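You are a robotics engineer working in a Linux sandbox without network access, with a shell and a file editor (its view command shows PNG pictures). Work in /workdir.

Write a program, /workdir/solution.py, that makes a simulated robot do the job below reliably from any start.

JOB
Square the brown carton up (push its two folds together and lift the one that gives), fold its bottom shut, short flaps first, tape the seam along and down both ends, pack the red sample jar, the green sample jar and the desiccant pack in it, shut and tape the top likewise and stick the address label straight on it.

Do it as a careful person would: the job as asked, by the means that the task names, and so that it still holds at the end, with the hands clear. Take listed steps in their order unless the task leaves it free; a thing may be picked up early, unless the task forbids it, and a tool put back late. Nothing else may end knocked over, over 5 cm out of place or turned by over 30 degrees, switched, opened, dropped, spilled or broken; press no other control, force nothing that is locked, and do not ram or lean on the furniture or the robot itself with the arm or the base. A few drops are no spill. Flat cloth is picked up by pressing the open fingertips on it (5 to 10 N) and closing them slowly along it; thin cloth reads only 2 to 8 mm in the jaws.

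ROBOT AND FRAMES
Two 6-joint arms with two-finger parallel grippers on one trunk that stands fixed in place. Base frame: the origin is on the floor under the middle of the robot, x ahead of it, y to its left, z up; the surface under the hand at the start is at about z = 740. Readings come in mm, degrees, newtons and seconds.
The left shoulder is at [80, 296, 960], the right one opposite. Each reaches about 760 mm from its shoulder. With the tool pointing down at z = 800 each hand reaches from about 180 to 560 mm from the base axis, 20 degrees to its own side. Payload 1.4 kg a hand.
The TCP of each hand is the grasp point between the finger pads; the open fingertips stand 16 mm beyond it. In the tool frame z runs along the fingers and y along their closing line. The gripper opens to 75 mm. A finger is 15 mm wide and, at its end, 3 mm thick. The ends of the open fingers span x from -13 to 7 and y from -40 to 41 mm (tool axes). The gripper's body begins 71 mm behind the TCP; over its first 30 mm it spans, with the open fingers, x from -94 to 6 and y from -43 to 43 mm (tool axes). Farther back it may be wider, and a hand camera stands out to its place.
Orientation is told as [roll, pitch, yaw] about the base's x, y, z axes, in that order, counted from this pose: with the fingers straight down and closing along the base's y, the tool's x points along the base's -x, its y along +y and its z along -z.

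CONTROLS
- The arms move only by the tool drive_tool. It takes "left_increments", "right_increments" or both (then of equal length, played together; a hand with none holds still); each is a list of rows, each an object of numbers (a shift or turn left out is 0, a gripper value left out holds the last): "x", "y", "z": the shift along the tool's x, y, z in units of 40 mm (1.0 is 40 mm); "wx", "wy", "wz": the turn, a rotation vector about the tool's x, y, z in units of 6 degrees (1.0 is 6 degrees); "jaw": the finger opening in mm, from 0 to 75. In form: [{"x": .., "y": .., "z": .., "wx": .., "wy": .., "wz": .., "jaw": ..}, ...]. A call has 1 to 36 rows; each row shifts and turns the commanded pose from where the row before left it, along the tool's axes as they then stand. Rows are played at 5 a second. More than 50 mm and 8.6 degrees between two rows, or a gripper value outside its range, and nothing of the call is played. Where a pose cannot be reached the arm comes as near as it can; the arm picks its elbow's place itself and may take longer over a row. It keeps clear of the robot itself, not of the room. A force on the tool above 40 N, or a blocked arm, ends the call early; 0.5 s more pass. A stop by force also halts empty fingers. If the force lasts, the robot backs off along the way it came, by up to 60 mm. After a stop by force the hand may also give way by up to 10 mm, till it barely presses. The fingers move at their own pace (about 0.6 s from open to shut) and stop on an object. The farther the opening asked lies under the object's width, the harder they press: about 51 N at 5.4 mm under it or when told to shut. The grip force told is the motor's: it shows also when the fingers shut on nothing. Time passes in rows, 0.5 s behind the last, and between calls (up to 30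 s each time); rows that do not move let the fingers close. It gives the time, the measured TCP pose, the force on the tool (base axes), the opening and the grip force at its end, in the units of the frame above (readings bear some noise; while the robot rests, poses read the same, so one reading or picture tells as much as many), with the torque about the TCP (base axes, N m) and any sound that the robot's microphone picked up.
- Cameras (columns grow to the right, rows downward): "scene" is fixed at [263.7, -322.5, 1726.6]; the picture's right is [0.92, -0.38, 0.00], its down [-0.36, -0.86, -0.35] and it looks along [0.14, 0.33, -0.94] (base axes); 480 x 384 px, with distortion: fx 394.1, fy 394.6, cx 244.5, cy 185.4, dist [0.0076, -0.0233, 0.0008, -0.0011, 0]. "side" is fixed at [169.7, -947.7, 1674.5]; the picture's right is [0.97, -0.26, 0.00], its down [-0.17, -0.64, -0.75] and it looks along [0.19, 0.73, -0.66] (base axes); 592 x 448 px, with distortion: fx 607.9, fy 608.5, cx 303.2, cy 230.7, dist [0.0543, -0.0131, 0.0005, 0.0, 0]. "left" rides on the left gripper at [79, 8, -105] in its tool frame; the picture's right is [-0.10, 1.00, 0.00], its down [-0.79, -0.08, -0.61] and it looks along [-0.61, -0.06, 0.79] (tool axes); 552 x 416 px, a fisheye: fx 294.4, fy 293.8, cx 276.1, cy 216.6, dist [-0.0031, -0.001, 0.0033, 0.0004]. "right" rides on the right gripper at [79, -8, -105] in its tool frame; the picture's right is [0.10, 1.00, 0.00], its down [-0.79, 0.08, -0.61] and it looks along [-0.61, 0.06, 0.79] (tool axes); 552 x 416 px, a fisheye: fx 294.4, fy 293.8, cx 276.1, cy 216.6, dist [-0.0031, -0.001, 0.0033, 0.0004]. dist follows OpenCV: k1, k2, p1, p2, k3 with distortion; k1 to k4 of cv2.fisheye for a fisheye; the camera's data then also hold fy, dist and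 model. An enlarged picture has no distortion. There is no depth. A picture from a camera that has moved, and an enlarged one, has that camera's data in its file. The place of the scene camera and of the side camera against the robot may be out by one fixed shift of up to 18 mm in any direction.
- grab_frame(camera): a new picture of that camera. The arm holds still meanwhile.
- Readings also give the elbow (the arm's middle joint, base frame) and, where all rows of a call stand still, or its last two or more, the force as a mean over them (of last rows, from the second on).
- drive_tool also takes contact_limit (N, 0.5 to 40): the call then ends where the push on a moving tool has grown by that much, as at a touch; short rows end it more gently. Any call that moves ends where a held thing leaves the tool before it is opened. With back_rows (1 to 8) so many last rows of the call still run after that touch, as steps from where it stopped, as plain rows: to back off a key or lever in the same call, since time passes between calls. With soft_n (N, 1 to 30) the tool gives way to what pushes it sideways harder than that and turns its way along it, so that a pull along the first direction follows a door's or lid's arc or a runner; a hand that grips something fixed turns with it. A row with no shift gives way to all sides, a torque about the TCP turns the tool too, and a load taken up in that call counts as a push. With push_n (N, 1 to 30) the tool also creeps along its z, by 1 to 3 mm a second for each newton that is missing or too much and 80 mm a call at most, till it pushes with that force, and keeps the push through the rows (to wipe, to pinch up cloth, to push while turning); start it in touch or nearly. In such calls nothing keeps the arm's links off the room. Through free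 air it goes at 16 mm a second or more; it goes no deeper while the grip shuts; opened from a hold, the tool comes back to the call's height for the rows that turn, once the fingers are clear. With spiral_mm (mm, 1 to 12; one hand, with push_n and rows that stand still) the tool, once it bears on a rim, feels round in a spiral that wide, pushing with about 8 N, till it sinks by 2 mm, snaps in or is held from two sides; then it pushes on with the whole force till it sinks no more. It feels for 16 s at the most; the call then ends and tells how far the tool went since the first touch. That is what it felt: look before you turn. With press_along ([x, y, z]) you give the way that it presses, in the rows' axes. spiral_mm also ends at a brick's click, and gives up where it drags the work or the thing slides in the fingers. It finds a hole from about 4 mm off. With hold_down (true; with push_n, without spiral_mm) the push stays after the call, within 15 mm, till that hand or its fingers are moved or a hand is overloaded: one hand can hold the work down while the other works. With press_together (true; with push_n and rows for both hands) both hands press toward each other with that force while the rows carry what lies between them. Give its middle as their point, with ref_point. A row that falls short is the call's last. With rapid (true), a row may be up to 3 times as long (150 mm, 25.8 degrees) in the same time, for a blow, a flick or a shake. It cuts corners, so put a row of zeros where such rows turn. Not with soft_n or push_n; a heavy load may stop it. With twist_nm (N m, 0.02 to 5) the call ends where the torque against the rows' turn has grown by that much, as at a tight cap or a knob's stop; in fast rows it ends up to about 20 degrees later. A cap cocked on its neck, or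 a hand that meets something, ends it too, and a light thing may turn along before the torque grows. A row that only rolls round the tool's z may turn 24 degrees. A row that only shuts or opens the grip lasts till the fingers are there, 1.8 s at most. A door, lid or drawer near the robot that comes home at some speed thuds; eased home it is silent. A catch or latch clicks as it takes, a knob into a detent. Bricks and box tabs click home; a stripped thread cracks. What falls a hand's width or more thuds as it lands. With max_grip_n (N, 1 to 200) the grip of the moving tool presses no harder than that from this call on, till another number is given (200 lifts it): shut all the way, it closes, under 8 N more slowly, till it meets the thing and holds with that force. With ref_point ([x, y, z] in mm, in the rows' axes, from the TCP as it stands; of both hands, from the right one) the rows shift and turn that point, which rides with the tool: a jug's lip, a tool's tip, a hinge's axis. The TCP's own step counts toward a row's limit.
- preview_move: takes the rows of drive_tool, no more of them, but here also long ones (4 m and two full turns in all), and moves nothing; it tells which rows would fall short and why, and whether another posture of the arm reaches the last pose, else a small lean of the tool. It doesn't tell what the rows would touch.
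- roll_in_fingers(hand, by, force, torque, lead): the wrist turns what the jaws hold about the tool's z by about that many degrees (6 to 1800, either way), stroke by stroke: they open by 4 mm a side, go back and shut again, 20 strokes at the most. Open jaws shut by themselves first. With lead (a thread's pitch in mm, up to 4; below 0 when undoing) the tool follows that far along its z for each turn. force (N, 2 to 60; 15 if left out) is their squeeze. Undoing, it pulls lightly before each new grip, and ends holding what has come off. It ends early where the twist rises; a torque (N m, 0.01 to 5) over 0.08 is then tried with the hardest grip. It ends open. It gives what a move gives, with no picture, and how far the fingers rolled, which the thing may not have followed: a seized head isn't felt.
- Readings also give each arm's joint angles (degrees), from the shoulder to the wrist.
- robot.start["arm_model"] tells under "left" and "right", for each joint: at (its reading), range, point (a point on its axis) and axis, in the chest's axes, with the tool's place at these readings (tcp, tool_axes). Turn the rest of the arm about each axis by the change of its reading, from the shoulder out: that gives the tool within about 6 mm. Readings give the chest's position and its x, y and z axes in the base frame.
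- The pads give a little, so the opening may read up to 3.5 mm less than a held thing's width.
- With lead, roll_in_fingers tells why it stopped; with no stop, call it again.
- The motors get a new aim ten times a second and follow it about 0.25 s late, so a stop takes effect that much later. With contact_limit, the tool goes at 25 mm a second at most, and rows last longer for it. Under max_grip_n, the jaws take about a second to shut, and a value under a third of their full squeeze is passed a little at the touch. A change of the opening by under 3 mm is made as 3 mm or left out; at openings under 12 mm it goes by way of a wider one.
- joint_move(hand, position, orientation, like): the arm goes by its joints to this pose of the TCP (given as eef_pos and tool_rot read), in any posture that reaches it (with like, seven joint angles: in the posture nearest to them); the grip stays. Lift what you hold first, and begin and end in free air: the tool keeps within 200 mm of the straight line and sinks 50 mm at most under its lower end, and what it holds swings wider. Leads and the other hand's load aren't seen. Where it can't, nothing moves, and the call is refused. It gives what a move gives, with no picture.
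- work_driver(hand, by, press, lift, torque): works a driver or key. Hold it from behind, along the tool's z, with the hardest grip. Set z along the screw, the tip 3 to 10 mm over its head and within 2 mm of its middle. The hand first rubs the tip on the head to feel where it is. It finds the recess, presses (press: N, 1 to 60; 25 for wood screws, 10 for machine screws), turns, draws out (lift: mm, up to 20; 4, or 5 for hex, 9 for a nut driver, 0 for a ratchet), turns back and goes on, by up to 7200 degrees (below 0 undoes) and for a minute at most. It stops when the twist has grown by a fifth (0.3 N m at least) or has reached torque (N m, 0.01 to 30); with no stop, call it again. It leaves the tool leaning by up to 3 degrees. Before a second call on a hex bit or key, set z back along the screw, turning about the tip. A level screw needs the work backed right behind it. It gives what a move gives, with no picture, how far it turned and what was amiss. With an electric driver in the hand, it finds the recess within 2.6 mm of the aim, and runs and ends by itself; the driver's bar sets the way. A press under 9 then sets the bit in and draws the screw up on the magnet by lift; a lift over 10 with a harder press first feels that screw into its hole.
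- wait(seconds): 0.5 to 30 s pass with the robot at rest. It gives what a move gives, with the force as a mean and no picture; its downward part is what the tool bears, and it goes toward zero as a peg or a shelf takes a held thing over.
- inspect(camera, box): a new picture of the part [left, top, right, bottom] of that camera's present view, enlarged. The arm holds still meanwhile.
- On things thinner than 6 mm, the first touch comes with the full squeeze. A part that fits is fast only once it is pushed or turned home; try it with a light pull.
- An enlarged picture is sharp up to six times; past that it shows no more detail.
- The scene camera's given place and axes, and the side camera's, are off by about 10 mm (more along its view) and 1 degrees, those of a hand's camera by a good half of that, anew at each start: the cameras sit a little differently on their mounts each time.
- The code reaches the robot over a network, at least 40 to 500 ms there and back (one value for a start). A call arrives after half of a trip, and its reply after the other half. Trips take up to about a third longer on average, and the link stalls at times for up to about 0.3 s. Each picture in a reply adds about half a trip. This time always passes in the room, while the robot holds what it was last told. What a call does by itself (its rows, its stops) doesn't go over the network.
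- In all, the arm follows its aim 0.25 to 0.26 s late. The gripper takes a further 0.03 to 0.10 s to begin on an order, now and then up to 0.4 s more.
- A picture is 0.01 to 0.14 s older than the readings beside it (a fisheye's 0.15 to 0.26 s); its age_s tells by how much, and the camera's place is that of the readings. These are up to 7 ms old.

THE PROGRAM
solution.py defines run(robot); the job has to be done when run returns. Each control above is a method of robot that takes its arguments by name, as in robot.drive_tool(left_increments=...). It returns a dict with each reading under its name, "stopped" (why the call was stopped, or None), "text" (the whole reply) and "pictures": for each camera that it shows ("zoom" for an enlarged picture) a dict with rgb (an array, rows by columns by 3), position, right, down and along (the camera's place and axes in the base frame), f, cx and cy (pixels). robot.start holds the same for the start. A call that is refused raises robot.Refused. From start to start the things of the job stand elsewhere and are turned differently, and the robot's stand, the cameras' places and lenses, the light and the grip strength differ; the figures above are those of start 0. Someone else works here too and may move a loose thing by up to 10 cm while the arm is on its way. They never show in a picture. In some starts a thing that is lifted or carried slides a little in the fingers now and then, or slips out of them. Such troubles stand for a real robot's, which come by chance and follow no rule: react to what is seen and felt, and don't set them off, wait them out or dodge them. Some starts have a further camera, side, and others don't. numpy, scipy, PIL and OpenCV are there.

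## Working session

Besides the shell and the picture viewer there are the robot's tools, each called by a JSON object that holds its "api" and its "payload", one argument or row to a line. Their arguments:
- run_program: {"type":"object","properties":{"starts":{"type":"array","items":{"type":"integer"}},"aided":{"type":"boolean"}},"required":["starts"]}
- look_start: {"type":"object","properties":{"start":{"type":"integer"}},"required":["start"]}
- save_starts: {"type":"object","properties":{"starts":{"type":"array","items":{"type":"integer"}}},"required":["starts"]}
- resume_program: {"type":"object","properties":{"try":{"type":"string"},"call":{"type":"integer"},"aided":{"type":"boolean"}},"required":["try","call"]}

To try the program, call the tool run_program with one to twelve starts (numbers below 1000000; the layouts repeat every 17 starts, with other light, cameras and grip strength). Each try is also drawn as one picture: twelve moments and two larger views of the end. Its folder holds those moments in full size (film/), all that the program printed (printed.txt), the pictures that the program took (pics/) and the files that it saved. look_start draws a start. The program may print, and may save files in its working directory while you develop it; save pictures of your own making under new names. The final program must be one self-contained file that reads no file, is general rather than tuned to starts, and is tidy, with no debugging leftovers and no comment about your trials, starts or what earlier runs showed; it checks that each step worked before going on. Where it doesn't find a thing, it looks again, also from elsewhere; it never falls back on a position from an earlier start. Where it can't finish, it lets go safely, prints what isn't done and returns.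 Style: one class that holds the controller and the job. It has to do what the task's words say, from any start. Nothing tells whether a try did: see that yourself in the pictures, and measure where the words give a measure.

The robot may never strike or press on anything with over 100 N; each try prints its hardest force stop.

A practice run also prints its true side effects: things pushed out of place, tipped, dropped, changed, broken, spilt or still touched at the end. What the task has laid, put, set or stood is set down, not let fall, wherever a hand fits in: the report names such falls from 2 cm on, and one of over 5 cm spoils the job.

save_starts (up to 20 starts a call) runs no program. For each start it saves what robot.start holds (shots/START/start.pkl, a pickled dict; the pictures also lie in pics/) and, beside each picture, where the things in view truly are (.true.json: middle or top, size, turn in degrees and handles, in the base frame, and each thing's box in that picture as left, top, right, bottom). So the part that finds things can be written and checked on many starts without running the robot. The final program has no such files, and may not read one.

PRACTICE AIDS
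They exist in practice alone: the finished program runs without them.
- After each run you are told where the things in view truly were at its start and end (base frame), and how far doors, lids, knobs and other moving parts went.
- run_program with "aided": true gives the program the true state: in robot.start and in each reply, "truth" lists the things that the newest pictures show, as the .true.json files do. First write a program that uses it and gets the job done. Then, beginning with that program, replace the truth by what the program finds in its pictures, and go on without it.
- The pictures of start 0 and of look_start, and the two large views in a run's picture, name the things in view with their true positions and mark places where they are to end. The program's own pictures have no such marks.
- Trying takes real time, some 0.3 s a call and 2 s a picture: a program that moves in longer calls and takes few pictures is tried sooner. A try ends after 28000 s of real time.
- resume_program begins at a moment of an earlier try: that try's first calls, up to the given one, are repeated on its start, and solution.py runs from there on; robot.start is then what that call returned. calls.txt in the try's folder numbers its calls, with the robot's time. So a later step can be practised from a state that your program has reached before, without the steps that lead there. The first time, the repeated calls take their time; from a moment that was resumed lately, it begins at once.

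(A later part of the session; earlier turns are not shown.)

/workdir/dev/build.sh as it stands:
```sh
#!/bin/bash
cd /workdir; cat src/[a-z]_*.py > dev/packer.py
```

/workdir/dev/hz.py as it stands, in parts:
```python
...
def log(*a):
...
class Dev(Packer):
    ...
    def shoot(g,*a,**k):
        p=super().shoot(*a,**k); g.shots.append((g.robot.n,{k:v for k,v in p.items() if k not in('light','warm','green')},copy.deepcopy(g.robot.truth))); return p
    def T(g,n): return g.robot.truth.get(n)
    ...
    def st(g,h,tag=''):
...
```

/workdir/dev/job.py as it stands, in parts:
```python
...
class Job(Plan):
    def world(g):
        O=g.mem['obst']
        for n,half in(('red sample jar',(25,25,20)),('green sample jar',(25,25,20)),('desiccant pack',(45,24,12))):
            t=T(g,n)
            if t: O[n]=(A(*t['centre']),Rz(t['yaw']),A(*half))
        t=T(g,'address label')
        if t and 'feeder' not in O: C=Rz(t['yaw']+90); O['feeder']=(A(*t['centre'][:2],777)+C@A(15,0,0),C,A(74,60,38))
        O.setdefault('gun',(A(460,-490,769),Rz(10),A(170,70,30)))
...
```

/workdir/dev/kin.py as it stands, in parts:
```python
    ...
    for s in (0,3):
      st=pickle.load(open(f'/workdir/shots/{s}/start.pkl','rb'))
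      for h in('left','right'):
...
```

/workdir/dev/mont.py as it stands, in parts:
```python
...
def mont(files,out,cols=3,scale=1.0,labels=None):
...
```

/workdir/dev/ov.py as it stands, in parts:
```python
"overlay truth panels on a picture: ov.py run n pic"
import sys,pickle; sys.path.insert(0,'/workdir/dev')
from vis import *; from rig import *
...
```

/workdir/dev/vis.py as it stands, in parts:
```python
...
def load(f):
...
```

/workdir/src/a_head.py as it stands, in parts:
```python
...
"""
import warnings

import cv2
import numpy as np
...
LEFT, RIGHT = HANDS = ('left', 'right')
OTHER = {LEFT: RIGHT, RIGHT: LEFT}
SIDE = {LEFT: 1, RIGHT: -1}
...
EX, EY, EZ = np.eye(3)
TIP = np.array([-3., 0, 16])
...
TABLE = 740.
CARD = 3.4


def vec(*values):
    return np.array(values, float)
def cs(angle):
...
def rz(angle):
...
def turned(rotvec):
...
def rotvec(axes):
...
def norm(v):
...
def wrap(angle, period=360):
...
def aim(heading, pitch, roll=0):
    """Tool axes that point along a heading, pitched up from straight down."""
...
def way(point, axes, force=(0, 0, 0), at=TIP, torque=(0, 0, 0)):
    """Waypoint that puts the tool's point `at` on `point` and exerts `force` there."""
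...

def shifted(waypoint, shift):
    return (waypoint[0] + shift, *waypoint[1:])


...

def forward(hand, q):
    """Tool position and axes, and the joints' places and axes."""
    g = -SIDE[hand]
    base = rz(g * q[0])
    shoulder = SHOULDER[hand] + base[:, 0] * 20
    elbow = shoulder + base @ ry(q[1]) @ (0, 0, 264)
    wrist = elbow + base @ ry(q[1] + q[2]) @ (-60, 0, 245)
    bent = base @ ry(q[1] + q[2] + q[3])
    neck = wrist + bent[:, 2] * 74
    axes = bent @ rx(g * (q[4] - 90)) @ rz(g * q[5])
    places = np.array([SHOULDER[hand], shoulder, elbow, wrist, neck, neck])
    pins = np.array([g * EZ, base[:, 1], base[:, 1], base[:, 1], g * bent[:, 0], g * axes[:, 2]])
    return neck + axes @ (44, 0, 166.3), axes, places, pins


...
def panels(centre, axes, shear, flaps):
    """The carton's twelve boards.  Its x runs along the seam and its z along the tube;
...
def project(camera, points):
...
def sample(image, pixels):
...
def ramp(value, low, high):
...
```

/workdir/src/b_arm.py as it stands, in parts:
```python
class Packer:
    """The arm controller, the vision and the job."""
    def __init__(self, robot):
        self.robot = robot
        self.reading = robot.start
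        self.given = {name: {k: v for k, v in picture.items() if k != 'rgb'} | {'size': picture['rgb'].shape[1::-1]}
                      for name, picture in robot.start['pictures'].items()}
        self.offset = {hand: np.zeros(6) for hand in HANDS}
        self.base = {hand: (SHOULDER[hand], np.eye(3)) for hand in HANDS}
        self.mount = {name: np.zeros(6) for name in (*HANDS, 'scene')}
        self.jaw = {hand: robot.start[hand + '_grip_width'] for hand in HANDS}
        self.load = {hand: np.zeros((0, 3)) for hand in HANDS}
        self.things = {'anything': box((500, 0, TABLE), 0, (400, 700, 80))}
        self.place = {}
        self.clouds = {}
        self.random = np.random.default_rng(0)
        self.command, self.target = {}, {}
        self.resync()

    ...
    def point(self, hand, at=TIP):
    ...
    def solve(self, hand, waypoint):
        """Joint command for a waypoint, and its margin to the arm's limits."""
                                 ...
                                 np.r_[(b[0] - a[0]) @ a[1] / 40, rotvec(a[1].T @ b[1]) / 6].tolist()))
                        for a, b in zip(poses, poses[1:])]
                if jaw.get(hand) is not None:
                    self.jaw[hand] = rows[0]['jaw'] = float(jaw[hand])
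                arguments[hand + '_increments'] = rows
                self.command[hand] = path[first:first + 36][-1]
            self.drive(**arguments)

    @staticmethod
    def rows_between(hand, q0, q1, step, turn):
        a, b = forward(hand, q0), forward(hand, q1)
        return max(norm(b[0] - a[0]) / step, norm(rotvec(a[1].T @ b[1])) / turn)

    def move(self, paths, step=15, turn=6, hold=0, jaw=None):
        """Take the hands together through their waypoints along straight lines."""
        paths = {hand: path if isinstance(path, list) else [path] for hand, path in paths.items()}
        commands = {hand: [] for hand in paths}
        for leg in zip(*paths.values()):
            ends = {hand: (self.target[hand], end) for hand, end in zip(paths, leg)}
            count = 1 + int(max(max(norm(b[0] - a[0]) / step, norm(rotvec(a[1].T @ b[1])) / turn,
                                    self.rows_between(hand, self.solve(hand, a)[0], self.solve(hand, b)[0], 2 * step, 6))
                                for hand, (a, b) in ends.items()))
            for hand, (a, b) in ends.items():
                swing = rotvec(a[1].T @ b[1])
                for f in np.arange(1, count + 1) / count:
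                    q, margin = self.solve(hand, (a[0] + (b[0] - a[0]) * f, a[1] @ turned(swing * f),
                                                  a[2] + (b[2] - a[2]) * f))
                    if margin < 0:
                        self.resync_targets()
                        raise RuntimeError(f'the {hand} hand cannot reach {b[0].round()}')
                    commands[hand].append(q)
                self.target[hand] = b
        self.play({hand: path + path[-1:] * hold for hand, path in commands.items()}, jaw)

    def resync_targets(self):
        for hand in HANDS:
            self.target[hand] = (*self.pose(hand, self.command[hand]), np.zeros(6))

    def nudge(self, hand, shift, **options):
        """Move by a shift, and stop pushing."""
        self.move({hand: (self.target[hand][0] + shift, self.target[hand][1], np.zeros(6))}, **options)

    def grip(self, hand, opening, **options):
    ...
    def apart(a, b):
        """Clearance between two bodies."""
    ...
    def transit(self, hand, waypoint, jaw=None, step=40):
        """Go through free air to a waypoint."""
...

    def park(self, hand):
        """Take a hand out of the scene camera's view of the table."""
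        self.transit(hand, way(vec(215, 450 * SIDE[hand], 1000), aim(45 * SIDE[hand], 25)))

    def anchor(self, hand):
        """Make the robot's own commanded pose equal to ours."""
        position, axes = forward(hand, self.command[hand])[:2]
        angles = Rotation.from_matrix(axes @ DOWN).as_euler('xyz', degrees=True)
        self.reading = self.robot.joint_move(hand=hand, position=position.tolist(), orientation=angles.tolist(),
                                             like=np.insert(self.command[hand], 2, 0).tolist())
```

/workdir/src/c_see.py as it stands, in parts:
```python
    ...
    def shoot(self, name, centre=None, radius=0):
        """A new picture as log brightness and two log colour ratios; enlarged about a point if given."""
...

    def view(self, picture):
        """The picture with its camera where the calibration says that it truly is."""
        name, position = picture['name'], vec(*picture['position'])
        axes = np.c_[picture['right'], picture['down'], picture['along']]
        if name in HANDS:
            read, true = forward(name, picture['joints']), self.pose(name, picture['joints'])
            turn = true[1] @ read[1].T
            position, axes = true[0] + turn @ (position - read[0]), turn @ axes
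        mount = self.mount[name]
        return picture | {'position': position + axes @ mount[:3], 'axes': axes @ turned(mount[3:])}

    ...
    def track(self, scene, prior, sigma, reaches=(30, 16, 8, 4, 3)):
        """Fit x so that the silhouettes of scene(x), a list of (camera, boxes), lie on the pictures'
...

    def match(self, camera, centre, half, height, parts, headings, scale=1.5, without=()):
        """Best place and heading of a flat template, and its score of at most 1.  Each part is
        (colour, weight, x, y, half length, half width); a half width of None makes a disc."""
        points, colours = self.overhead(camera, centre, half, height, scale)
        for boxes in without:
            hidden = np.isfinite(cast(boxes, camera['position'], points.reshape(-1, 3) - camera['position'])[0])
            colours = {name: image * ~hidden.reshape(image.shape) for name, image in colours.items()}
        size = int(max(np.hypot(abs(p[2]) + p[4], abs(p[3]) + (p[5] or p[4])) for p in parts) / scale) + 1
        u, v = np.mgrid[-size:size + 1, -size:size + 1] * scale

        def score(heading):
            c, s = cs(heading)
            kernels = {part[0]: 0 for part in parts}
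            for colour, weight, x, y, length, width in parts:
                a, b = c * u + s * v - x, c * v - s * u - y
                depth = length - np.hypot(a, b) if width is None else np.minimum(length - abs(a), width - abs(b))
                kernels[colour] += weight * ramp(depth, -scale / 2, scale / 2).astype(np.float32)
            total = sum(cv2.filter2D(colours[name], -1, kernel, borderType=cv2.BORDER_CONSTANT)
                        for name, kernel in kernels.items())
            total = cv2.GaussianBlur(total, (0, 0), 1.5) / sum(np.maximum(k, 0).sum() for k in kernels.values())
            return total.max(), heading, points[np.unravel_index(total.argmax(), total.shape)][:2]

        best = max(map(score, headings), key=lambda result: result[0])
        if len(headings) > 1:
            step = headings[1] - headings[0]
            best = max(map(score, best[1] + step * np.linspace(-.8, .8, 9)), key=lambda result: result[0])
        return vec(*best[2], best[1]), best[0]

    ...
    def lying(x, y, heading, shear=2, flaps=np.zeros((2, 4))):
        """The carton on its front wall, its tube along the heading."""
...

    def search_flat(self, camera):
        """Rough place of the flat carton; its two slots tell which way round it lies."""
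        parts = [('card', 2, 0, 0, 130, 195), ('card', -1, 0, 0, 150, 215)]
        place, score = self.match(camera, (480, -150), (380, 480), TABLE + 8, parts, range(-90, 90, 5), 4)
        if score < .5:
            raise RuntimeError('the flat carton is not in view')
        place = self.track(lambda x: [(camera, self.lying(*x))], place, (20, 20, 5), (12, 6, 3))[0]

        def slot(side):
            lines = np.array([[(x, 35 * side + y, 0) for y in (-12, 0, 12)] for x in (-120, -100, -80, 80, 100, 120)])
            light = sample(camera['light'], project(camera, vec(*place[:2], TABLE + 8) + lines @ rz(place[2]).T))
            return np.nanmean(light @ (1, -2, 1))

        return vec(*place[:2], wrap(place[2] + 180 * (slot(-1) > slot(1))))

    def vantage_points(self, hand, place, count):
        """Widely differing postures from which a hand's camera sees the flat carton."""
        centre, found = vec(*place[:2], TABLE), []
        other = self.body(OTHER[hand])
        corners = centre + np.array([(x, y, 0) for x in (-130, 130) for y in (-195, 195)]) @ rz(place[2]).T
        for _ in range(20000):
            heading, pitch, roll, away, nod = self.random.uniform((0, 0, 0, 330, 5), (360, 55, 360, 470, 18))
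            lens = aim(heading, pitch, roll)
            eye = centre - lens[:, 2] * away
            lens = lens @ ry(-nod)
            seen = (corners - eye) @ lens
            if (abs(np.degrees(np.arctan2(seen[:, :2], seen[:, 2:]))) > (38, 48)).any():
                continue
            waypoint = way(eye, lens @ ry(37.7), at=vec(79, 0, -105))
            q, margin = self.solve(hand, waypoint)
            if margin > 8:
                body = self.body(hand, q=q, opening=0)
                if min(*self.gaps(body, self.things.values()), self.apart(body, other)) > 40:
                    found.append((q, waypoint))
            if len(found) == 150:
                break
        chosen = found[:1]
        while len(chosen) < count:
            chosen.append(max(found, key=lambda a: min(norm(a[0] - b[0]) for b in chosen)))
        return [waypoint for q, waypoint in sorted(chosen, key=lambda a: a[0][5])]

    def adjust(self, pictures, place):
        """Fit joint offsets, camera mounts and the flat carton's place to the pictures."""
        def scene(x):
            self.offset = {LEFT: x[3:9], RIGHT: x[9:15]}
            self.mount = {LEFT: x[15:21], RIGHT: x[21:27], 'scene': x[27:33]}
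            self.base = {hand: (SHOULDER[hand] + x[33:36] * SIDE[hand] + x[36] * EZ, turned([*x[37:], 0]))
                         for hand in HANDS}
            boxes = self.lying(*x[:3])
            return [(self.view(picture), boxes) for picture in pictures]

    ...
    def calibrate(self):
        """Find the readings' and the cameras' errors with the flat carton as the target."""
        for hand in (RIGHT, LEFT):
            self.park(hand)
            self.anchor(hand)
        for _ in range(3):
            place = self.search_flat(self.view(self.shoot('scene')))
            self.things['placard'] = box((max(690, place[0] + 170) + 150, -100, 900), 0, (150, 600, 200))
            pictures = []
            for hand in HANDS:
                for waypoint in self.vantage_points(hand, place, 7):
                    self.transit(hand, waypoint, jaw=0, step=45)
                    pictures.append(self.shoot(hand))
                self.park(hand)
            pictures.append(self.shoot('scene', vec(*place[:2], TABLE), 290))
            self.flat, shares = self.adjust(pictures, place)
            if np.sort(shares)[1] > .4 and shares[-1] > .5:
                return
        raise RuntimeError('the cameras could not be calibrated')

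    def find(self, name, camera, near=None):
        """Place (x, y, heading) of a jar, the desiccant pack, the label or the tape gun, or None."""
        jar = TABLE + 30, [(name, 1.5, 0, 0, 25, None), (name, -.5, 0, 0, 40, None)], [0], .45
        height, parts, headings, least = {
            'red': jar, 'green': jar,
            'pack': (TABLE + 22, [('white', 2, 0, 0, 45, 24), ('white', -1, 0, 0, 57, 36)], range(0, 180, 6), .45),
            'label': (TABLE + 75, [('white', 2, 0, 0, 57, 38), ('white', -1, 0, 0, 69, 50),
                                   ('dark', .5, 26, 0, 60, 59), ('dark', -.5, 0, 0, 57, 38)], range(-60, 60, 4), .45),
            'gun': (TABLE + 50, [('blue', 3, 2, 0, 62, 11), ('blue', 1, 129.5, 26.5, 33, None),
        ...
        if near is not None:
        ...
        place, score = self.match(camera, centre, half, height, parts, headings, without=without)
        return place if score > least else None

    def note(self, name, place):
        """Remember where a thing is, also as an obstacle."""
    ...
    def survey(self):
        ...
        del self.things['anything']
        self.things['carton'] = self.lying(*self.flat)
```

View /tmp/m.png

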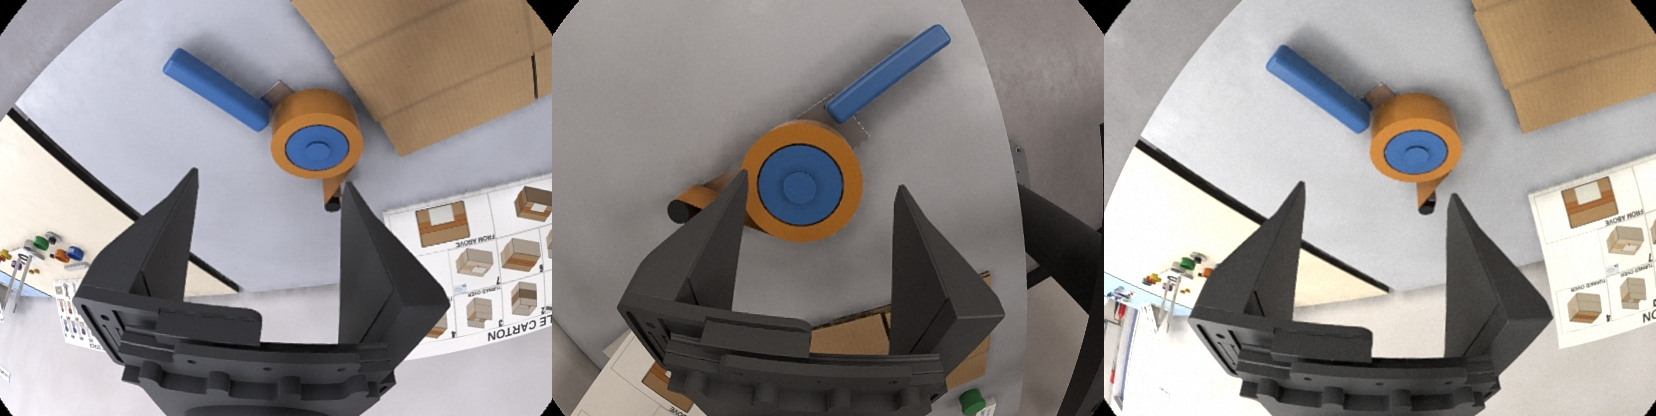

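```bash
cd /workdir && for r in 028 029 031 037; do tail -n +4 runs/${r}_start0/solution.py; echo; done; cut -c1-170 runs/029_start0/log.txt | tail -14; cut -c1-170 runs/037_start0/log.txt; grep -h "w=" runs/028_start0/log.txt | cut -c1-170
```

```text
    g=Job(robot); g.resume('025_start0',54); g.world()
    g.stand(A(420,-120,871))

    g=Job(robot); g.resume('028_start0',69); g.world()
    g.setbox(*g.upright(0),1002); g.park('left')
    g.turn(0,80,A(410,-90),922)
    g.pair(90,116,918.5,(0,37),122,330,(52,42))
    g.park('left')
    g.turn(80,0,A(410,-110),922)
    g.pair(0,81,922,(0,0),92,480,(55,55))

    g=Job(robot); g.resume('029_start0',88); g.world(); g.mem.update(fc=A(412,-101),fa=83)
    g.tuck(922,145,A(430,-105))
    g.pair(-35,81,922,(38,0),92,480,(55,55),skew=(35,0))

    g=Job(robot); g.resume('029_start0',88); g.world(); g.mem.update(fc=A(412,-101),fa=83)
    g.tuck(922,140,A(440,-115)); g.second(922,140)
    g.mem['fa']=-40; c,a=g.upright(-40); g.press(c,a,925.4)
    g.swing(32); g.fetch(); c,a=g.upright(-40)
    g.goto(right=g.gp(A(*c,935)+Rz(a)@A(165,0,0),U(a,8))); g.pic('side'); g.st('right'); log(T(g,'blue tape gun'),g.rol()); g.pic('left'); angs(g)

#78  rw=82 lw=82 bw=97 lbf=37 rbf=0 fbf=-2 bbf=-1 ltf=0 rtf=0 btf=0 ([491.0, -122.0, 871.0], 82.0, 90)
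goal in collision right {'table': 230.0, 'red sample jar': 492.0, 'green sample jar': 454.0, 'desiccant pack': 559.0, 'feeder': 414.0, 'gun': 188.0, 'box': 11.0, 'arm': 4
#82  rw=83 lw=83 bw=96 lbf=59 rbf=35 fbf=-7 bbf=-2 ltf=0 rtf=0 ftf=1 ([491.0, -115.0, 871.0], 84.0, 90)
[array([-0.9, 87.2, 51.2]), array([ -0.7, -68. ,  38.7])] [0.4 5.4 3.3] [ 2.2 -5.3  9.4]
#84  rw=87 lw=87 bw=92 lbf=104 rbf=85 fbf=-1 bbf=-1 ltf=0 rtf=0 ftf=0 ([492.0, -112.0, 871.0], 83.0, 90)
[array([ 2. , 63.1, 14.8]), array([ -2.4, -55.7,   2.2])] [-0.8  2.1  4.3] [1.1 0.4 4.4]
#86  rw=87 lw=87 bw=92 lbf=140 rbf=140 fbf=-1 bbf=-1 ltf=0 rtf=0 btf=0 ([492.0, -113.0, 871.0], 83.0, 90)
[array([ -4.4,  70.2, -39.7]), array([ -5.5, -67.4, -34.8])] [-1.7 -3.   2. ] [1.  2.1 3. ]
#88  rw=87 lw=87 bw=92 lbf=74 rbf=87 fbf=-1 bbf=-1 ltf=0 rtf=0 btf=0 ([491.0, -112.0, 871.0], 83.0, 90)
#93  t=149.4 r p=[ 325.9 -107.8  975.6] e=[-1.2  0.5 -1.4] er=[ 0.2 -0.2 -0.1] F=[2.4 1.4 1.6] w=2.8 
#94  t=154.1 r p=[387.1 -25.3 977.3] e=[-2.9  2.7  2.3] er=[1.  0.6 0.5] F=[1.7 1.2 2.7] w=2.8 
turned [ 426. -122.] 2.447048642323608
#97  rw=87 lw=87 bw=92 lbf=74 rbf=79 fbf=-1 bbf=-1 ltf=0 rtf=0 ftf=1 btf=0 ([426.0, -204.0, 871.0], 3.0, 90)
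UNREACHABLE right [ 432.  -262.7  990.7] [ -11.1   30.8   71.7   95.9   37.2 -112.7]
#91  rw=87 lw=87 bw=92 lbf=115 rbf=93 fbf=-1 bbf=-1 ltf=0 rtf=0 btf=0 ([491.0, -113.0, 871.0], 83.0, 90)
#99  rw=87 lw=87 bw=92 lbf=88 rbf=82 fbf=35 bbf=-1 rtf=0 ftf=0 btf=1 ([489.0, -55.0, 885.0], 141.0, 93)
goal in collision right {'table': 220.0, 'red sample jar': 374.0, 'green sample jar': 320.0, 'desiccant pack': 405.0, 'feeder': 276.0, 'gun': 279.0, 'box': -3.0, 'arm': 9
#103  rw=87 lw=87 bw=92 lbf=89 rbf=86 fbf=62 bbf=-1 ltf=0 rtf=0 ftf=0 ([483.0, -53.0, 871.0], 141.0, 90)
#105  rw=87 lw=87 bw=92 lbf=89 rbf=87 fbf=64 bbf=-1 ltf=0 rtf=0 ftf=-1 ([475.0, -56.0, 871.0], 140.0, 90)
#107  rw=87 lw=87 bw=92 lbf=90 rbf=90 fbf=90 bbf=-1 ltf=0 rtf=0 ftf=-1 ([468.0, -65.0, 871.0], 139.0, 90)
[-39.4 -11.8   3.4]
#110  t=194.7 l p=[ 286.4 -122.1  977.5] e=[-2.1  3.7  0.5] er=[ 0.5 -0.1 -1. ] F=[ 0.1  0.9 -0. ] w=2.8 
#112  rw=87 lw=87 bw=92 lbf=90 rbf=90 fbf=90 bbf=75 ltf=0 rtf=0 ftf=-1 ([467.0, -68.0, 871.0], 141.0, 89)
#117  rw=88 bw=91 lbf=88 rbf=88 fbf=53 bbf=37 rtf=0 ftf=0 btf=0 ([468.0, -63.0, 871.0], 142.0, 90)
[ 0.9 -3.4 53.1]
#121  rw=88 lw=88 bw=91 lbf=90 rbf=90 fbf=90 bbf=89 rtf=0 ftf=1 btf=0 ([470.0, -61.0, 871.0], 142.0, 90)
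#123  t=223.1 l p=[342.8 -71.7 936.9] e=[ 36.7 -49.9  70.5] er=[-14.6 -10.8   0.3] F=[-2.6  1.3 16.2] w=46.1 
[-6.1 -2.4 -0.8]
#123  rw=88 lw=88 bw=91 lbf=90 rbf=90 fbf=90 bbf=90 rtf=0 ftf=1 btf=0 ([470.0, -61.0, 871.0], 142.0, 90)
gun not seen None
#125  t=227.8 r p=[ 349.1 -521.1  772.6] e=[ 2.1 -2.1  3.6] er=[-0.8 -0.5  0.2] F=[-0.3  0.1  0.9] w=62.3 
#126  t=229.5 r p=[ 351.6 -522.7  773.3] e=[ 4.6 -3.7  4.3] er=[-1.2 -1.  -0. ] F=[ 0.8 -1.   1.9] w=21.8 
(array([ 380., -556.,  769.]), 36.0)
#132  t=245.0 r p=[ 412.1 -535.3  773.9] e=[3.8 0.1 4.9] er=[-0.4 -0.8  0.2] F=[-0.2  0.4  1.9] w=61.8 
#133  t=246.7 r p=[ 414.  -537.8  773.3] e=[ 5.7 -2.4  4.3] er=[-1.  -1.4 -0.1] F=[-0.  -0.4  2. ] w=21.8 
{'name': 'blue tape gun', 'centre': [433.0, -476.0, 845.0], 'size': [307.0, 125.0, 58.0], 'yaw': 39.0, 'tilt': 2, 'foot_top_z': [813.0, 878.0], 'handles': [[371.0, -548.0
#136 OFF after transit t=257.4 r p=[ 549.3 -227.7 1144.7] e=[ -6.5  -1.8 -27. ] er=[ 0.7  6.6 -1.4] F=[ 0.2  0.2 -2.6] w=21.8 
#137  t=257.4 r p=[ 549.3 -227.7 1144.7] e=[ -6.5  -1.8 -27. ] er=[ 0.7  6.6 -1.4] F=[ 0.2  0.2 -2.6] w=21.8 
{'name': 'blue tape gun', 'centre': [572.0, -242.0, 1091.0], 'size': [307.0, 125.0, 58.0], 'yaw': -63.0, 'tilt': 86, 'foot_top_z': [928.0, 1254.0], 'handles': [[551.0, -2
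#138  rw=88 bw=91 lbf=90 rbf=90 fbf=90 bbf=90 rtf=0 ftf=1 btf=0 ([470.0, -61.0, 871.0], 142.0, 90)
#57  t=79.4 l p=[215.8 -42.3 916.9] e=[-0.7 -2.7  5.4] er=[-1.1 -0.2 -0.1] F=[1.  0.5 0.9] w=59.8 
#60  t=82.7 l p=[285.3 -82.7 939.2] e=[  4.4 -10.   30.7] er=[-6.2 -2.1  0.3] F=[-0.7  0.1  2.4] w=2.8 
#61  rw=81 lw=81 bw=98 lbf=37 rbf=0 fbf=-3 bbf=-9 ltf=0 rtf=0 btf=0 ([386.0, -87.0, 756.0], -100.0, 7)
#63  rw=81 lw=81 bw=98 lbf=37 rbf=0 fbf=-3 bbf=-2 ltf=0 btf=0 ([302.0, -83.0, 842.0], -68.0, 50)
#65  t=91.4 l p=[402.8 -33.3 994.6] e=[-4.6  5.8 -2.4] er=[ 2.1  1.3 -1.3] F=[ 2.3 -2.4  3.8] w=2.8 
#65  rw=81 lw=81 bw=98 lbf=37 rbf=0 fbf=-3 bbf=-4 ltf=0 btf=-1 ([403.0, -206.0, 881.0], -5.0, 91)
#66  t=93.1 l p=[411.1 -36.6 990.4] e=[ 3.7  2.5 14.4] er=[ 0.3 -1.5 -0.4] F=[ 3.7 -2.   5. ] w=2.8 
#69  rw=81 lw=81 bw=98 lbf=37 rbf=0 fbf=-3 bbf=0 ltf=0 btf=-1 ([410.0, -203.0, 871.0], -4.0, 90)
```

```bash
cd /workdir && cat > dev/ed.py <<'E'
import os; os.chdir('/workdir')
def sub(f,a,b,n=1):
    s=open(f).read(); assert s.count(a)>=1,(f,a); open(f,'w').write(s.replace(a,b) if n==0 else s.replace(a,b,n))
def between(f,a,b,new):
    s=open(f).read(); i=s.index(a); j=s.index(b,i) if b else len(s); open(f,'w').write(s[:i]+new+s[j:])
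A,B,C,D,E,F='src/a_head.py','src/b_arm.py','src/c_see.py','src/d_erect.py','src/e_close.py','src/f_fill.py'
E
python3 - <<'E'
import sys; sys.path.insert(0,'/workdir/dev')
from ed import *
sub(A,"import warnings\n","import warnings\nfrom itertools import product\n")
sub(A,"CARD = 3.4\n","CARD = 3.4\nLENS = np.array([79., 0, -105])\nCORNERS = np.array(list(product((-1, 1), repeat=3)))\n")
sub(A,"def shifted(",'''def spot(place, point):
    """A point given in the frame of a place (x, y, heading) on the table."""
    return vec(*place[:2], TABLE) + np.asarray(point) @ rz(place[2]).T


def moved(place, x, y, turn=0):
    return vec(*spot(place, (x, y, 0))[:2], place[2] + turn)


def local(place, point, axes, force=(0, 0, 0), at=TIP, torque=(0, 0, 0)):
    """A waypoint given in the frame of a place."""
    turn = rz(place[2])
    return way(spot(place, point), turn @ axes, turn @ force, at, turn @ torque)


def shifted(''')
sub(A,"def forward(",'''def corners(boxes):
    return boxes[0][:, None] + (CORNERS * boxes[2][:, None]) @ boxes[1].transpose(0, 2, 1)


def drum(x, y, radius, low, high):
    return np.array([(x + radius * cs(a)[0], y + radius * cs(a)[1], z) for a in range(0, 360, 18) for z in (low, high)])


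def forward(''')
s=open(A).read().rstrip()+'''


def climb(score, x, steps, rounds=5):
    """Pattern search for the highest score."""
    x, best = vec(*x), score(x)
    for level in range(rounds):
        for _ in range(8):
            before = best
            for step in np.diag(steps) / 2 ** level:
                for trial in (x + step, x - step):
                    value = score(trial)
                    if value > best:
                        x, best = trial, value
                        break
            if best == before:
                break
    return x, best


'''
open(A,'w').write(s)
sub(B,"        self.place = {}\n","        self.place = {}\n        self.stance, self.carton = LYING, None\n")
sub(A,"OTHER = {","LYING, INVERTED, UPRIGHT = 'lying', 'inverted', 'upright'\nHINGE = {INVERTED: 181.5, UPRIGHT: 104.4}\nOTHER = {")
between(B,"    def park(","    def anchor(",'''    def room(self, paths, without=('carton',), opening=None, enough=-np.inf):
        """The least reach margin, in degrees, or half clearance along the hands' waypoints."""
        least = min(self.solve(hand, waypoint)[1] for hand, path in paths.items() for waypoint in path)
        things = [boxes for name, boxes in self.things.items() if name not in without]
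        for moment in zip(*paths.values()):
            if least < enough:
                break
            bodies = [self.body(hand, waypoint, opening=opening) for hand, waypoint in zip(paths, moment)]
            for body in bodies:
                gaps = self.gaps(body, things)
                least = min(least, gaps[1:].min() / 2, gaps[0] + 18)
            if len(bodies) == 2:
                least = min(least, self.apart(*bodies) / 2)
        return least

    def choose(self, options, plan, good=8, **settings):
        """The first of the options whose plan has room enough, else the one with the most."""
        best, most = None, 0
        for option in options:
            room = self.room(plan(option), enough=most, **settings)
            if room > most:
                best, most = option, room
            if most >= good:
                break
        if best is None:
            raise RuntimeError('no posture fits')
        return best

    def park(self, *hands):
        """Take the hands aside, to where their cameras watch the carton."""
        for hand in hands or sorted(HANDS, key=lambda hand: -self.point(hand)[2]):
            waypoint = way(vec(230, 450 * SIDE[hand] - 70, 1010), aim(-62 * SIDE[hand], 52), at=LENS)
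            if norm(self.target[hand][0] - waypoint[0]) > 1:
                self.transit(hand, waypoint)

''')
between(C,"    @staticmethod\n    def develop","    def view(",'''    @staticmethod
    def develop(picture, name, joints):
        red, green, blue = np.log(cv2.GaussianBlur(picture['rgb'].astype(np.float32), (0, 0), .7) + 4).transpose(2, 0, 1)
        light, warm, green = (red + green + blue) / 3, red - blue, green - (red + blue) / 2
        grey = (abs(warm) < .3) & (abs(green) < .2) & (light > np.percentile(light, 40))
        light, warm, green = (image - np.median(image[grey]) for image in (light, warm, green))
        hues = {'card': ramp(warm, .25, .45) * ramp(warm, 1.05, .85) * ramp(green, -.2, -.1),
                'orange': ramp(warm, .85, 1.1) * ramp(green, -.25, -.1),
                'red': ramp(warm, .5, .8) * ramp(green, -.15, -.3),
                'green': ramp(green, .15, .3),
                'blue': ramp(warm, -.3, -.55) * ramp(light, -1.4, -1.1)}
        bare = ramp(abs(warm), .45, .25) * ramp(abs(green), .25, .15) * ramp(light, -.85, -.6)
        return picture | {'name': name, 'joints': joints, 'light': light, 'warm': warm, 'hues': hues,
                          'evidence': np.array([0 * bare] + [hue - bare for hue in hues.values()], np.float32)}

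''')
between(C,"    @staticmethod\n    def overhead","    def match(",'''    @staticmethod
    def overlap(camera, solids):
        """How many pixels of their own hue, less those of bare table, some convex solids cover.
        Each solid is (hue, corner points)."""
        canvas = np.zeros(camera['light'].shape, np.uint8)
        for hue, points in sorted(solids, key=lambda solid: -norm(solid[1].mean(0) - camera['position'])):
            hull = cv2.convexHull((project(camera, points) * 16).astype(np.int32))
            cv2.fillConvexPoly(canvas, hull, 1 + list(camera['hues']).index(hue), shift=4)
        return sum(cv2.sumElems(cv2.copyTo(camera['evidence'][k + 1], (canvas == k + 1).view(np.uint8)))[0]
                   for k, hue in enumerate(camera['hues']) if hue in dict(solids))

    @staticmethod
    def overhead(camera, centre, half, height, scale):
        """The picture's hues redrawn on a level plane, with x down the rows and y along the columns."""
        x, y = (centre[k] + scale * np.arange(-int(half[k] / scale), int(half[k] / scale) + 1) for k in (0, 1))
        points = np.stack(np.broadcast_arrays(x[:, None], y[None], height), -1)
        pixels = project(camera, points)
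        light, warm = sample(camera['light'], pixels), sample(camera['warm'], pixels)
        grey = (abs(warm) < .15) & (light > -.7)
        light = light - (np.median(light[grey]) if grey.any() else 0)
        hues = {name: sample(image, pixels) for name, image in camera['hues'].items()}
        hues['white'] = ramp(light, .08, .22) * ramp(abs(warm), .4, .25)
        hues['dark'] = ramp(light, -.45, -.7) * ramp(warm, .4, .25)
        return points, {name: np.nan_to_num(image).astype(np.float32) for name, image in hues.items()}

''')
between(C,"    @staticmethod\n    def lying","    def search_flat",'''    def boards(self, state):
        """The carton at (x, y, heading, shear, four flap angles).  Lying, it rests on its front wall with
        its top toward the heading, and the flaps are the bottom's; standing, the seam runs along the
        heading, and the flaps are the upper ones."""
        x, y, heading, shear, *flaps = (*state, 2, 0, 0, 0, 0) if len(state) == 3 else state
        if self.stance == LYING:
            centre, axes = vec(x, y, TABLE + CARD + 80 * cs(shear)[1]), rz(heading) @ np.c_[EY, EZ, EX]
            return panels(centre, axes, shear, (flaps, [0] * 4))
        under = [90 * (self.stance == UPRIGHT)] * 4
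        return panels(vec(x, y, TABLE + HINGE[self.stance] - 50.5), rz(heading), shear, (under, flaps))

    def cover(self, cameras, state):
        solids = [('card', points) for points in corners(self.boards(state))]
        return sum(self.overlap(camera, solids) for camera in cameras)

    def hunt(self, cameras, state):
        """The state with the place that fits best, should the carton have been shifted."""
        def score(place):
            stray = norm((place - state[:3]) * (1, 1, 2))
            return self.cover(cameras, np.r_[place, state[3:]]) * (1 - .02 * stray / (stray + 50))

        fits = [climb(score, state[:3] + (0, 0, turn), (40, 40, 16), 4) for turn in (0, 50, -50)]
        return np.r_[max(fits, key=lambda fit: fit[1])[0], state[3:]]

    def expect(self, place=None, shear=None, flaps=None):
        """Change what is believed of the carton."""
        for part, value in ((slice(0, 3), place), (3, shear), (slice(4, 8), flaps)):
            if value is not None:
                self.carton[part] = value
        self.things['carton'] = self.boards(self.carton)

    def locate(self):
        """Measure the carton's place, shear and flaps from the scene camera and both hands."""
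        self.park()
        pictures = [self.shoot('scene', spot(self.carton, (0, 0, 80)), 310), *map(self.shoot, HANDS)]
        cameras = [self.view(picture) for picture in pictures]
        state = self.hunt(cameras[:1], self.carton)
        steps = vec(12, 12, 6, 24, 40, 40, 40, 40)
        state = climb(lambda x: self.cover(cameras, x) - 8 * abs((x - state) / steps).sum(), state, steps, 4)[0]

        def scene(x):
            boards = self.boards(x[:8])
            return [(camera | {'axes': camera['axes'] @ turned([*slip, 0])}, boards)
                    for camera, slip in zip(cameras, x[8:].reshape(3, 2))]

        sigma = [8, 8, 4, 5] + [8] * 4 + [.03, .03] + [.15] * 4
        state, shares = self.track(scene, np.r_[state, np.zeros(6)], sigma, (8, 5, 3))
        if shares.max() < .4 or shares.mean() < .3:
            raise RuntimeError('the carton is not seen as expected')
        self.carton = state[:8]
        self.expect()

    def glance(self, *hands):
        """Make sure, from the waiting hands, that the carton has not been moved."""
        found = self.hunt([self.view(self.shoot(hand)) for hand in hands], self.carton)
        if norm((found - self.carton)[:3] * (1, 1, 2)) > 22:
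            self.expect(found[:3])
            raise RuntimeError('the carton has been moved')

''')
sub(C,"self.lying(*x))]","self.boards(x))]"); sub(C,"self.lying(*x[:3])","self.boards(x[:3])")
sub(C,"at=vec(79, 0, -105)","at=LENS",0)
sub(C,"            self.flat, shares = self.adjust(pictures, place)\n            if np.sort(shares)[1] > .4 and shares[-1] > .5:\n","            place, shares = self.adjust(pictures, place)\n            if np.sort(shares)[2] > .4 and shares[-1] > .5:\n                self.carton = np.r_[place, 2, np.zeros(4)]\n")
sub(C,"                self.park(hand)\n            pictures.append(self.shoot('scene'","                self.park(hand)\n                pictures.append(self.shoot(hand))\n            pictures.append(self.shoot('scene'")
sub(C,"self.things['carton'] = self.lying(*self.flat)","self.expect()")
sub(C,"""        return place if score > least else None
""","""        if score < least:
            return None
        if name in SOLIDS:
            steps = (8, 8, 4 * (name == 'gun'))
            place = climb(lambda x: self.overlap(camera, [(hue, spot(x, p)) for hue, p in SOLIDS[name]]), place, steps)[0]
        return place
""")
s=open(A).read()+'''SOLIDS = {'red': [('red', drum(0, 0, 25, 0, 40))], 'green': [('green', drum(0, 0, 25, 0, 40))],
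          'gun': [('blue', CORNERS * (62, 11, 15) + (2, 0, 29)), ('orange', drum(129.5, 26.5, 54, 5, 53)),
                  ('blue', drum(129.5, 26.5, 37, 54, 55))]}


'''
open(A,'w').write(s)
E
sed -i "s/k not in('light','warm','green')/k not in('light','warm','hues','evidence')/" dev/hz.py; bash dev/build.sh
cat > /tmp/t9.py <<'E'
import sys,os; sys.path.insert(0,'/workdir/dev'); os.chdir('/tmp')
from hz import *
class R: Refused=Exception
ims=[]
for s in(2,12,13):
    sh=pickle.load(open(f'/workdir/runs/044_start{s}/shots.pkl','rb')); R.start=pickle.load(open(f'/workdir/shots/{s}/start.pkl','rb')); g=Packer(R)
    P=[Packer.develop(p,p['name'],p['joints']) for n,p,t in sh]; tr=sh[-1][2]; t=tr['carton']; true=moved((*t['centre'][:2],t['yaw']),80,0,90)
    pl,shares=g.adjust(P[1:16],g.search_flat(g.view(P[0]))); print(s,pl-true,shares.round(2).min(),g.offset,g.base[LEFT][0],g.base[RIGHT][0],rotvec(g.base[LEFT][1]))
    def mine(x): return moved(pl,*((vec(*x[:2],TABLE)-spot(true,(0,0,0)))@rz(true[2]))[:2],x[2]-true[2])
    t=tr['blue tape gun']; G=mine((*t['handles'][0][:2],t['yaw']))
    for p in P[-2:]:
        t0=time.time(); f=g.find('gun',g.view(p)); print('   gun',(f-G)[:2]@rz(G[2])[:2,:2],f[2]-G[2],time.time()-t0)
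    cam=g.view(P[-1]); im=cam['rgb'][...,::-1].copy(); im=cv2.resize(im,None,fx=2,fy=2)
    for hue,p in SOLIDS['gun']: cv2.polylines(im,[cv2.convexHull((project(cam,spot(f,p))*2+.5).astype(np.int32))],True,(0,255,0),1)
    c=(project(cam,spot(f,(80,10,30)))*2).astype(int); ims.append(cv2.getRectSubPix(im,(520,440),tuple(map(float,c))))
    for n,N in(('label','address label'),('red','red sample jar'),('green','green sample jar'),('pack','desiccant pack')):
        f=g.find(n,g.view(P[16])); t=tr[N]; g.note(n,f); d=f-mine((*t['centre'][:2],t['yaw']+90*(n=='label'))); print('  ',n,d[:2],round(wrap(d[2],180)),end='')
    print()
cv2.imwrite('/tmp/m.png',np.hstack(ims))
E
python3 /tmp/t9.py | sed 's/array//g; s/  */ /g'
```

```text
2 [ 7. 2.3 -0. ] 0.57 {'left': ([-0.3, -0.1, -0.1, 0.5, 0. , -0. ]), 'right': ([ 0.7, -0.5, 0.3, -2.8, 0.2, 1.4])} [ 65.5 302.6 957.7] [ 54.5 -302.6 963.1] [-0.2 -0.4 0. ]
 gun [ 4.5 -0.2] 1.333804765566864 0.9095742702484131
 gun [3.7 4. ] 0.08380476556686389 0.8917191028594971
 label [-1.7 -0.2] 0 red [1.2 1.7] 1 green [-0.3 -0.3] -68 pack [-2.2 -1.8] 1
12 [-1.6 2.9 0.8] 0.43 {'left': ([-0.9, -0.3, -0.7, 3. , -0.3, 2.3]), 'right': ([ 0.5, -1. , 0.3, 0.4, 1. , -0.9])} [ 61. 298.4 949.1] [ 59. -298.4 955.4] [-0.4 -0.6 0. ]
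 gun [1.1 3. ] -0.17973275119857846 0.936486005783081
 gun [-1.7 2.2] 0.5202672488014208 0.8967139720916748
 label [ 0.3 -2.8] 0 red [2. 0.] 13 green [ 1.1 -0.1] 43 pack [-1. 0.3] 0
13 [-10.8 -1. 0.2] 0.58 {'left': ([ 1.3, -0.4, 0.1, 0.2, 1.5, -0.1]), 'right': ([-0.4, -0.5, 0.6, 3. , -1.4, -0.9])} [ 56.9 301.6 958.4] [ 63.1 -301.6 956.1] [ 0.1 -0.8 0. ]
 gun [2.2 2.3] -1.1048783918437035 0.9366352558135986
 gun [-0.7 2.9] -0.8048783918437028 0.9133107662200928
 label [ 0.2 -0.8] 0 red [0.4 0.2] 81 green [ 2.8 -0.2] 90 pack [ 0.8 -2. ] 0
```

View /tmp/m.png

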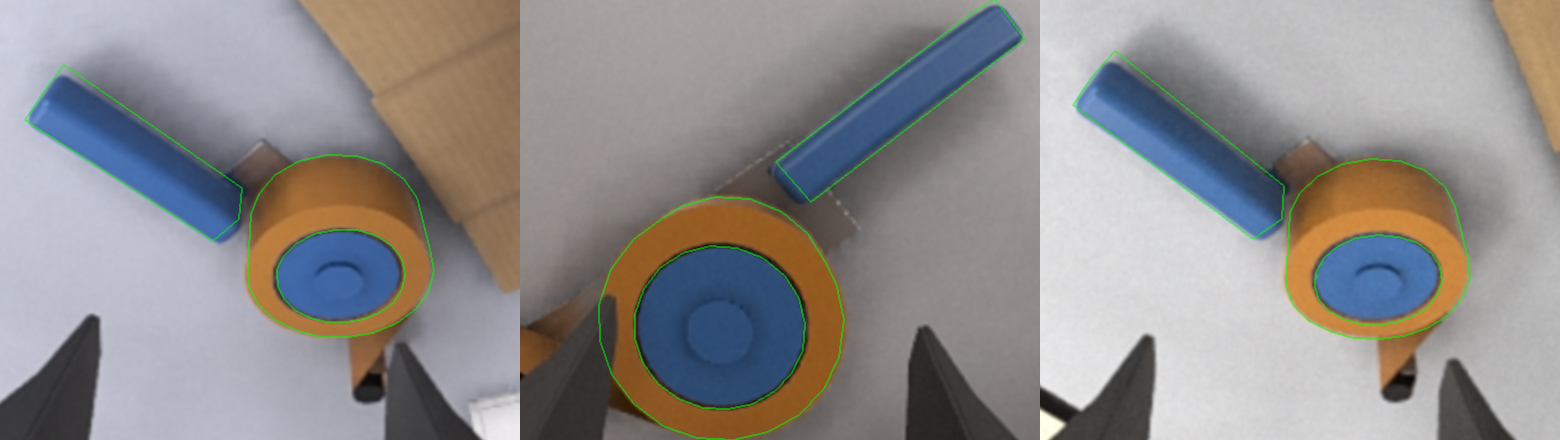

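```bash
cd /workdir && sed -i 's/CORNERS \* (62, 11, 15) + (2, 0, 29)/CORNERS * (62, 11, 14) + (3, -2, 29)/' src/a_head.py && bash dev/build.sh && python3 - <<'E'
import sys; sys.path.insert(0,'/workdir/dev')
from ed import *
between('dev/hz.py',"    def angs(","    def st(",'''    def mine(g,x):
        "a true place in the program's frame"
        true,pl=g.gauge; return moved(pl,*((vec(*x[:2],TABLE)-spot(true,(0,0,0)))@rz(true[2]))[:2],x[2]-true[2])
    def calibrate(g):
        super().calibrate(); t=g.T('carton')
        if t: g.gauge=moved((*t['centre'][:2],t['yaw']),80,0,90),g.carton[:3].copy(); log('gauge',g.gauge[1]-g.gauge[0])
    def angs(g,tag='',fresh=True):
        if not g.robot.truth: return
        if fresh: g.robot.grab_frame(camera='scene')
        o=[''.join(w[0] for w in n.split())+'='+str(round(t['now'])) for n,t in sorted(g.robot.truth.items()) if 'now' in t and t['n']>=g.robot.n-2*(not fresh) and n not in('back wall','left wall') and (abs(t['now'])>3.5)]
        a,b,c=g.T('left wall'),g.T('right wall'),g.T('carton'); m=''
        if a and b and hasattr(g,'gauge'): m=(vec(*a['centre'])+b['centre'])/2; m=f"{g.mine((*m[:2],c['yaw']))} z={m[2]:.0f} tilt={c['tilt']}"+'?'*(min(a['n'],b['n'],c['n'])<g.robot.n-2)
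        log(f'#{g.robot.n}',tag,*o,m)
    def locate(g,*a,**k):
        try: super().locate(*a,**k)
        finally: g.angs(f'seen {g.carton.round().astype(int)} |',False)
    def peek(g,cam='side',at=None,r=220):
        if type(g.robot.r).__name__=='Fake': return
        if cam in HANDS or at is None: g.robot.grab_frame(camera=cam); return
        cam=cam if cam in g.given else 'scene'; g.mount.setdefault(cam,np.zeros(6)); Packer.shoot(g,cam,vec(*at),r)
''')
E
cat > solution.py <<'E'
import sys; sys.path.insert(0,'/workdir/dev')
from hz import *
def run(robot):
    g=Dev(robot)
    def drag(g):
        g.locate()
        for jaw,d in((0,(-50,20,8)),(60,(-30,10,-12))):
            p=g.carton[:3].copy(); ax={LEFT:aim(-20,20),RIGHT:aim(0,20)}
            w=lambda p,z,F:{h:local(p,(-30,130*SIDE[h],z),ax[h],(0,0,-F)) for h in HANDS}
            for h in HANDS: g.transit(h,w(p,50,0)[h],jaw=jaw)
            g.move(w(p,8,0),step=8); g.move(w(p,9,8)); g.st(LEFT); g.st(RIGHT)
            g.move(w(p+d,9,8),step=8,turn=2); g.st(LEFT); g.st(RIGHT); g.move(w(p+d,9,0)); g.move(w(p+d,60,0)); log(p+d); g.locate()
    def label(g):
        p=g.place['label']; w=lambda o,x,z=75:local(p,(x,0,z),aim(o[0],o[1],o[2]))
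        o=g.choose([(hd,pi,ro) for pi in(75,65) for hd in(0,-15,-30) for ro in(90,-90)],lambda o:{LEFT:[w(o,-90),w(o,-40),w(o,-170,90)]},without=('feeder',),opening=30); log(o)
        g.transit(LEFT,w(o,-90),jaw=30); g.peek(LEFT); g.move({LEFT:w(o,-40)},step=8); g.st(LEFT); g.peek(LEFT); g.grip(LEFT,0); g.st(LEFT); g.peek('side',spot(p,(-40,0,75)),130)
        for x,z in((-70,78),(-110,82),(-170,90)): g.move({LEFT:w(o,x,z)},step=8); g.st(LEFT); g.peek('side',spot(p,(x,0,75)),130); log(g.T('address label'))
        g.peek(LEFT)
    g.steps('calibrate','survey',drag,label)
E
```

```text
(no output)
```

{"api": "run_program", "payload": {
  "starts": [13],
  "aided": true
}}

```text
start 13: the program ran to its end; ended at 0 s after 0 calls; force stops 0; side effects: none; picture: runs/046_start13/film.png
truly, at the start (base frame, mm): brown carton middle [512.0, -220.0, 742.0], turned -90.0 degrees; red sample jar middle [628.0, -69.0, 760.0], turned 99.0 degrees; brown carton inside top [467.0, -220.0, 823.0], turned -90.0 degrees; green sample jar middle [409.0, 80.0, 760.0], turned -90.0 degrees; desiccant pack middle [499.0, 64.0, 752.0], turned -16.0 degrees; address label middle [627.0, 40.0, 815.0], turned -90.0 degrees; brown carton left bottom flap middle [424.0, -185.0, 748.0], turned to 0.0 degrees (shut 90.0, open 0.0); brown carton front bottom flap middle [421.0, -220.0, 742.0], turned to 0.0 degrees (shut 90.0, open 0.0); brown carton back bottom flap middle [421.0, -380.0, 751.0], turned to 0.0 degrees (shut 90.0, open 0.0); brown carton left wall middle [512.0, -185.0, 748.0], turned to 2.0 degrees (shut 90.0, open 0.0); brown carton back wall middle [512.0, -380.0, 751.0], turned to 178.0 degrees (shut 90.0, open 0.0); brown carton left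 top flap middle [599.0, -185.0, 748.0], turned to 0.0 degrees (shut 90.0, open 0.0); brown carton front top flap middle [603.0, -220.0, 742.0], turned to 0.0 degrees (shut 90.0, open 0.0); brown carton back top flap middle [603.0, -380.0, 751.0], turned to 0.0 degrees (shut 90.0, open 0.0)
truly, at the end (base frame, mm): brown carton middle [512.0, -220.0, 742.0], turned -90.0 degrees; red sample jar middle [628.0, -69.0, 760.0], turned 99.0 degrees; brown carton inside top [467.0, -220.0, 823.0], turned -90.0 degrees; green sample jar middle [409.0, 80.0, 760.0], turned -90.0 degrees; desiccant pack middle [499.0, 64.0, 752.0], turned -16.0 degrees; address label middle [627.0, 40.0, 815.0], turned -90.0 degrees; brown carton left bottom flap middle [424.0, -185.0, 748.0], turned to 0.0 degrees (shut 90.0, open 0.0); brown carton front bottom flap middle [421.0, -220.0, 742.0], turned to 0.0 degrees (shut 90.0, open 0.0); brown carton back bottom flap middle [421.0, -380.0, 751.0], turned to 0.0 degrees (shut 90.0, open 0.0); brown carton left wall middle [512.0, -185.0, 748.0], turned to 2.0 degrees (shut 90.0, open 0.0); brown carton back wall middle [512.0, -380.0, 751.0], turned to 178.0 degrees (shut 90.0, open 0.0); brown carton left top flap middle [599.0, -185.0, 748.0], turned to 0.0 degrees (shut 90.0, open 0.0); brown carton front top flap middle [603.0, -220.0, 742.0], turned to 0.0 degrees (shut 90.0, open 0.0); brown carton back top flap middle [603.0, -380.0, 751.0], turned to 0.0 degrees (shut 90.0, open 0.0)
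truly, parts that move: brown carton left bottom flap turns from 90 (shut) to 0 (open) degrees: 0 at the start, 0 to 0 on the way, 0 at the end; brown carton front bottom flap turns from 90 (shut) to 0 (open) degrees: 0 at the start, 0 to 0 on the way, 0 at the end; brown carton back bottom flap turns from 90 (shut) to 0 (open) degrees: 0 at the start, 0 to 0 on the way, 0 at the end; brown carton left wall turns from 90 (shut) to 0 (open) degrees: 2 at the start, 2 to 2 on the way, 2 at the end; brown carton back wall turns from 90 (shut) to 0 (open) degrees: 178 at the start, 178 to 178 on the way, 178 at the end; brown carton left top flap turns from 90 (shut) to 0 (open) degrees: 0 at the start, 0 to 0 on the way, 0 at the end; brown carton front top flap turns from 90 (shut) to 0 (open) degrees: 0 at the start, 0 to 0 on the way, 0 at the end; brown carton back top flap turns from 90 (shut) to 0 (open) degrees: 0 at the start, 0 to 0 on the way, 0 at the end
```

```bash
cd /workdir && cat > dev/go.sh <<'E'
#!/bin/bash
# go.sh [n last pictures] [cols] [scale] [run glob]: log and montage of the last run
cd /workdir; rm -f /tmp/m.png; d=$(ls -d runs/${4:-*} | tail -1); echo $d; sed 's/array//g; s/  */ /g' $d/log.txt | cut -c1-${W:-210} | tail -${L:-60}
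[ "${1:-0}" -gt 0 ] && python3 dev/mont.py /tmp/m.png ${2:-4} ${3:-0.7} $(ls $d/pics/*.png | grep -v "${X:-zzz}" | tail -$1); true
E
bash dev/go.sh 7 4 .8
```

```text
runs/046_start13
 ~~~~~~~~~^^^^^^
 File "/workdir/dev/packer.py", line 495, in park
 self.transit(hand, waypoint)
 ~~~~~~~~~~~~^^^^^^^^^^^^^^^^
 File "/workdir/dev/packer.py", line 451, in transit
 raise RuntimeError(f'the {hand} hand cannot reach {waypoint[0].round()}')
RuntimeError: the right hand cannot reach [ 292. -404. 1008.]

== failed call 0 t=0
```

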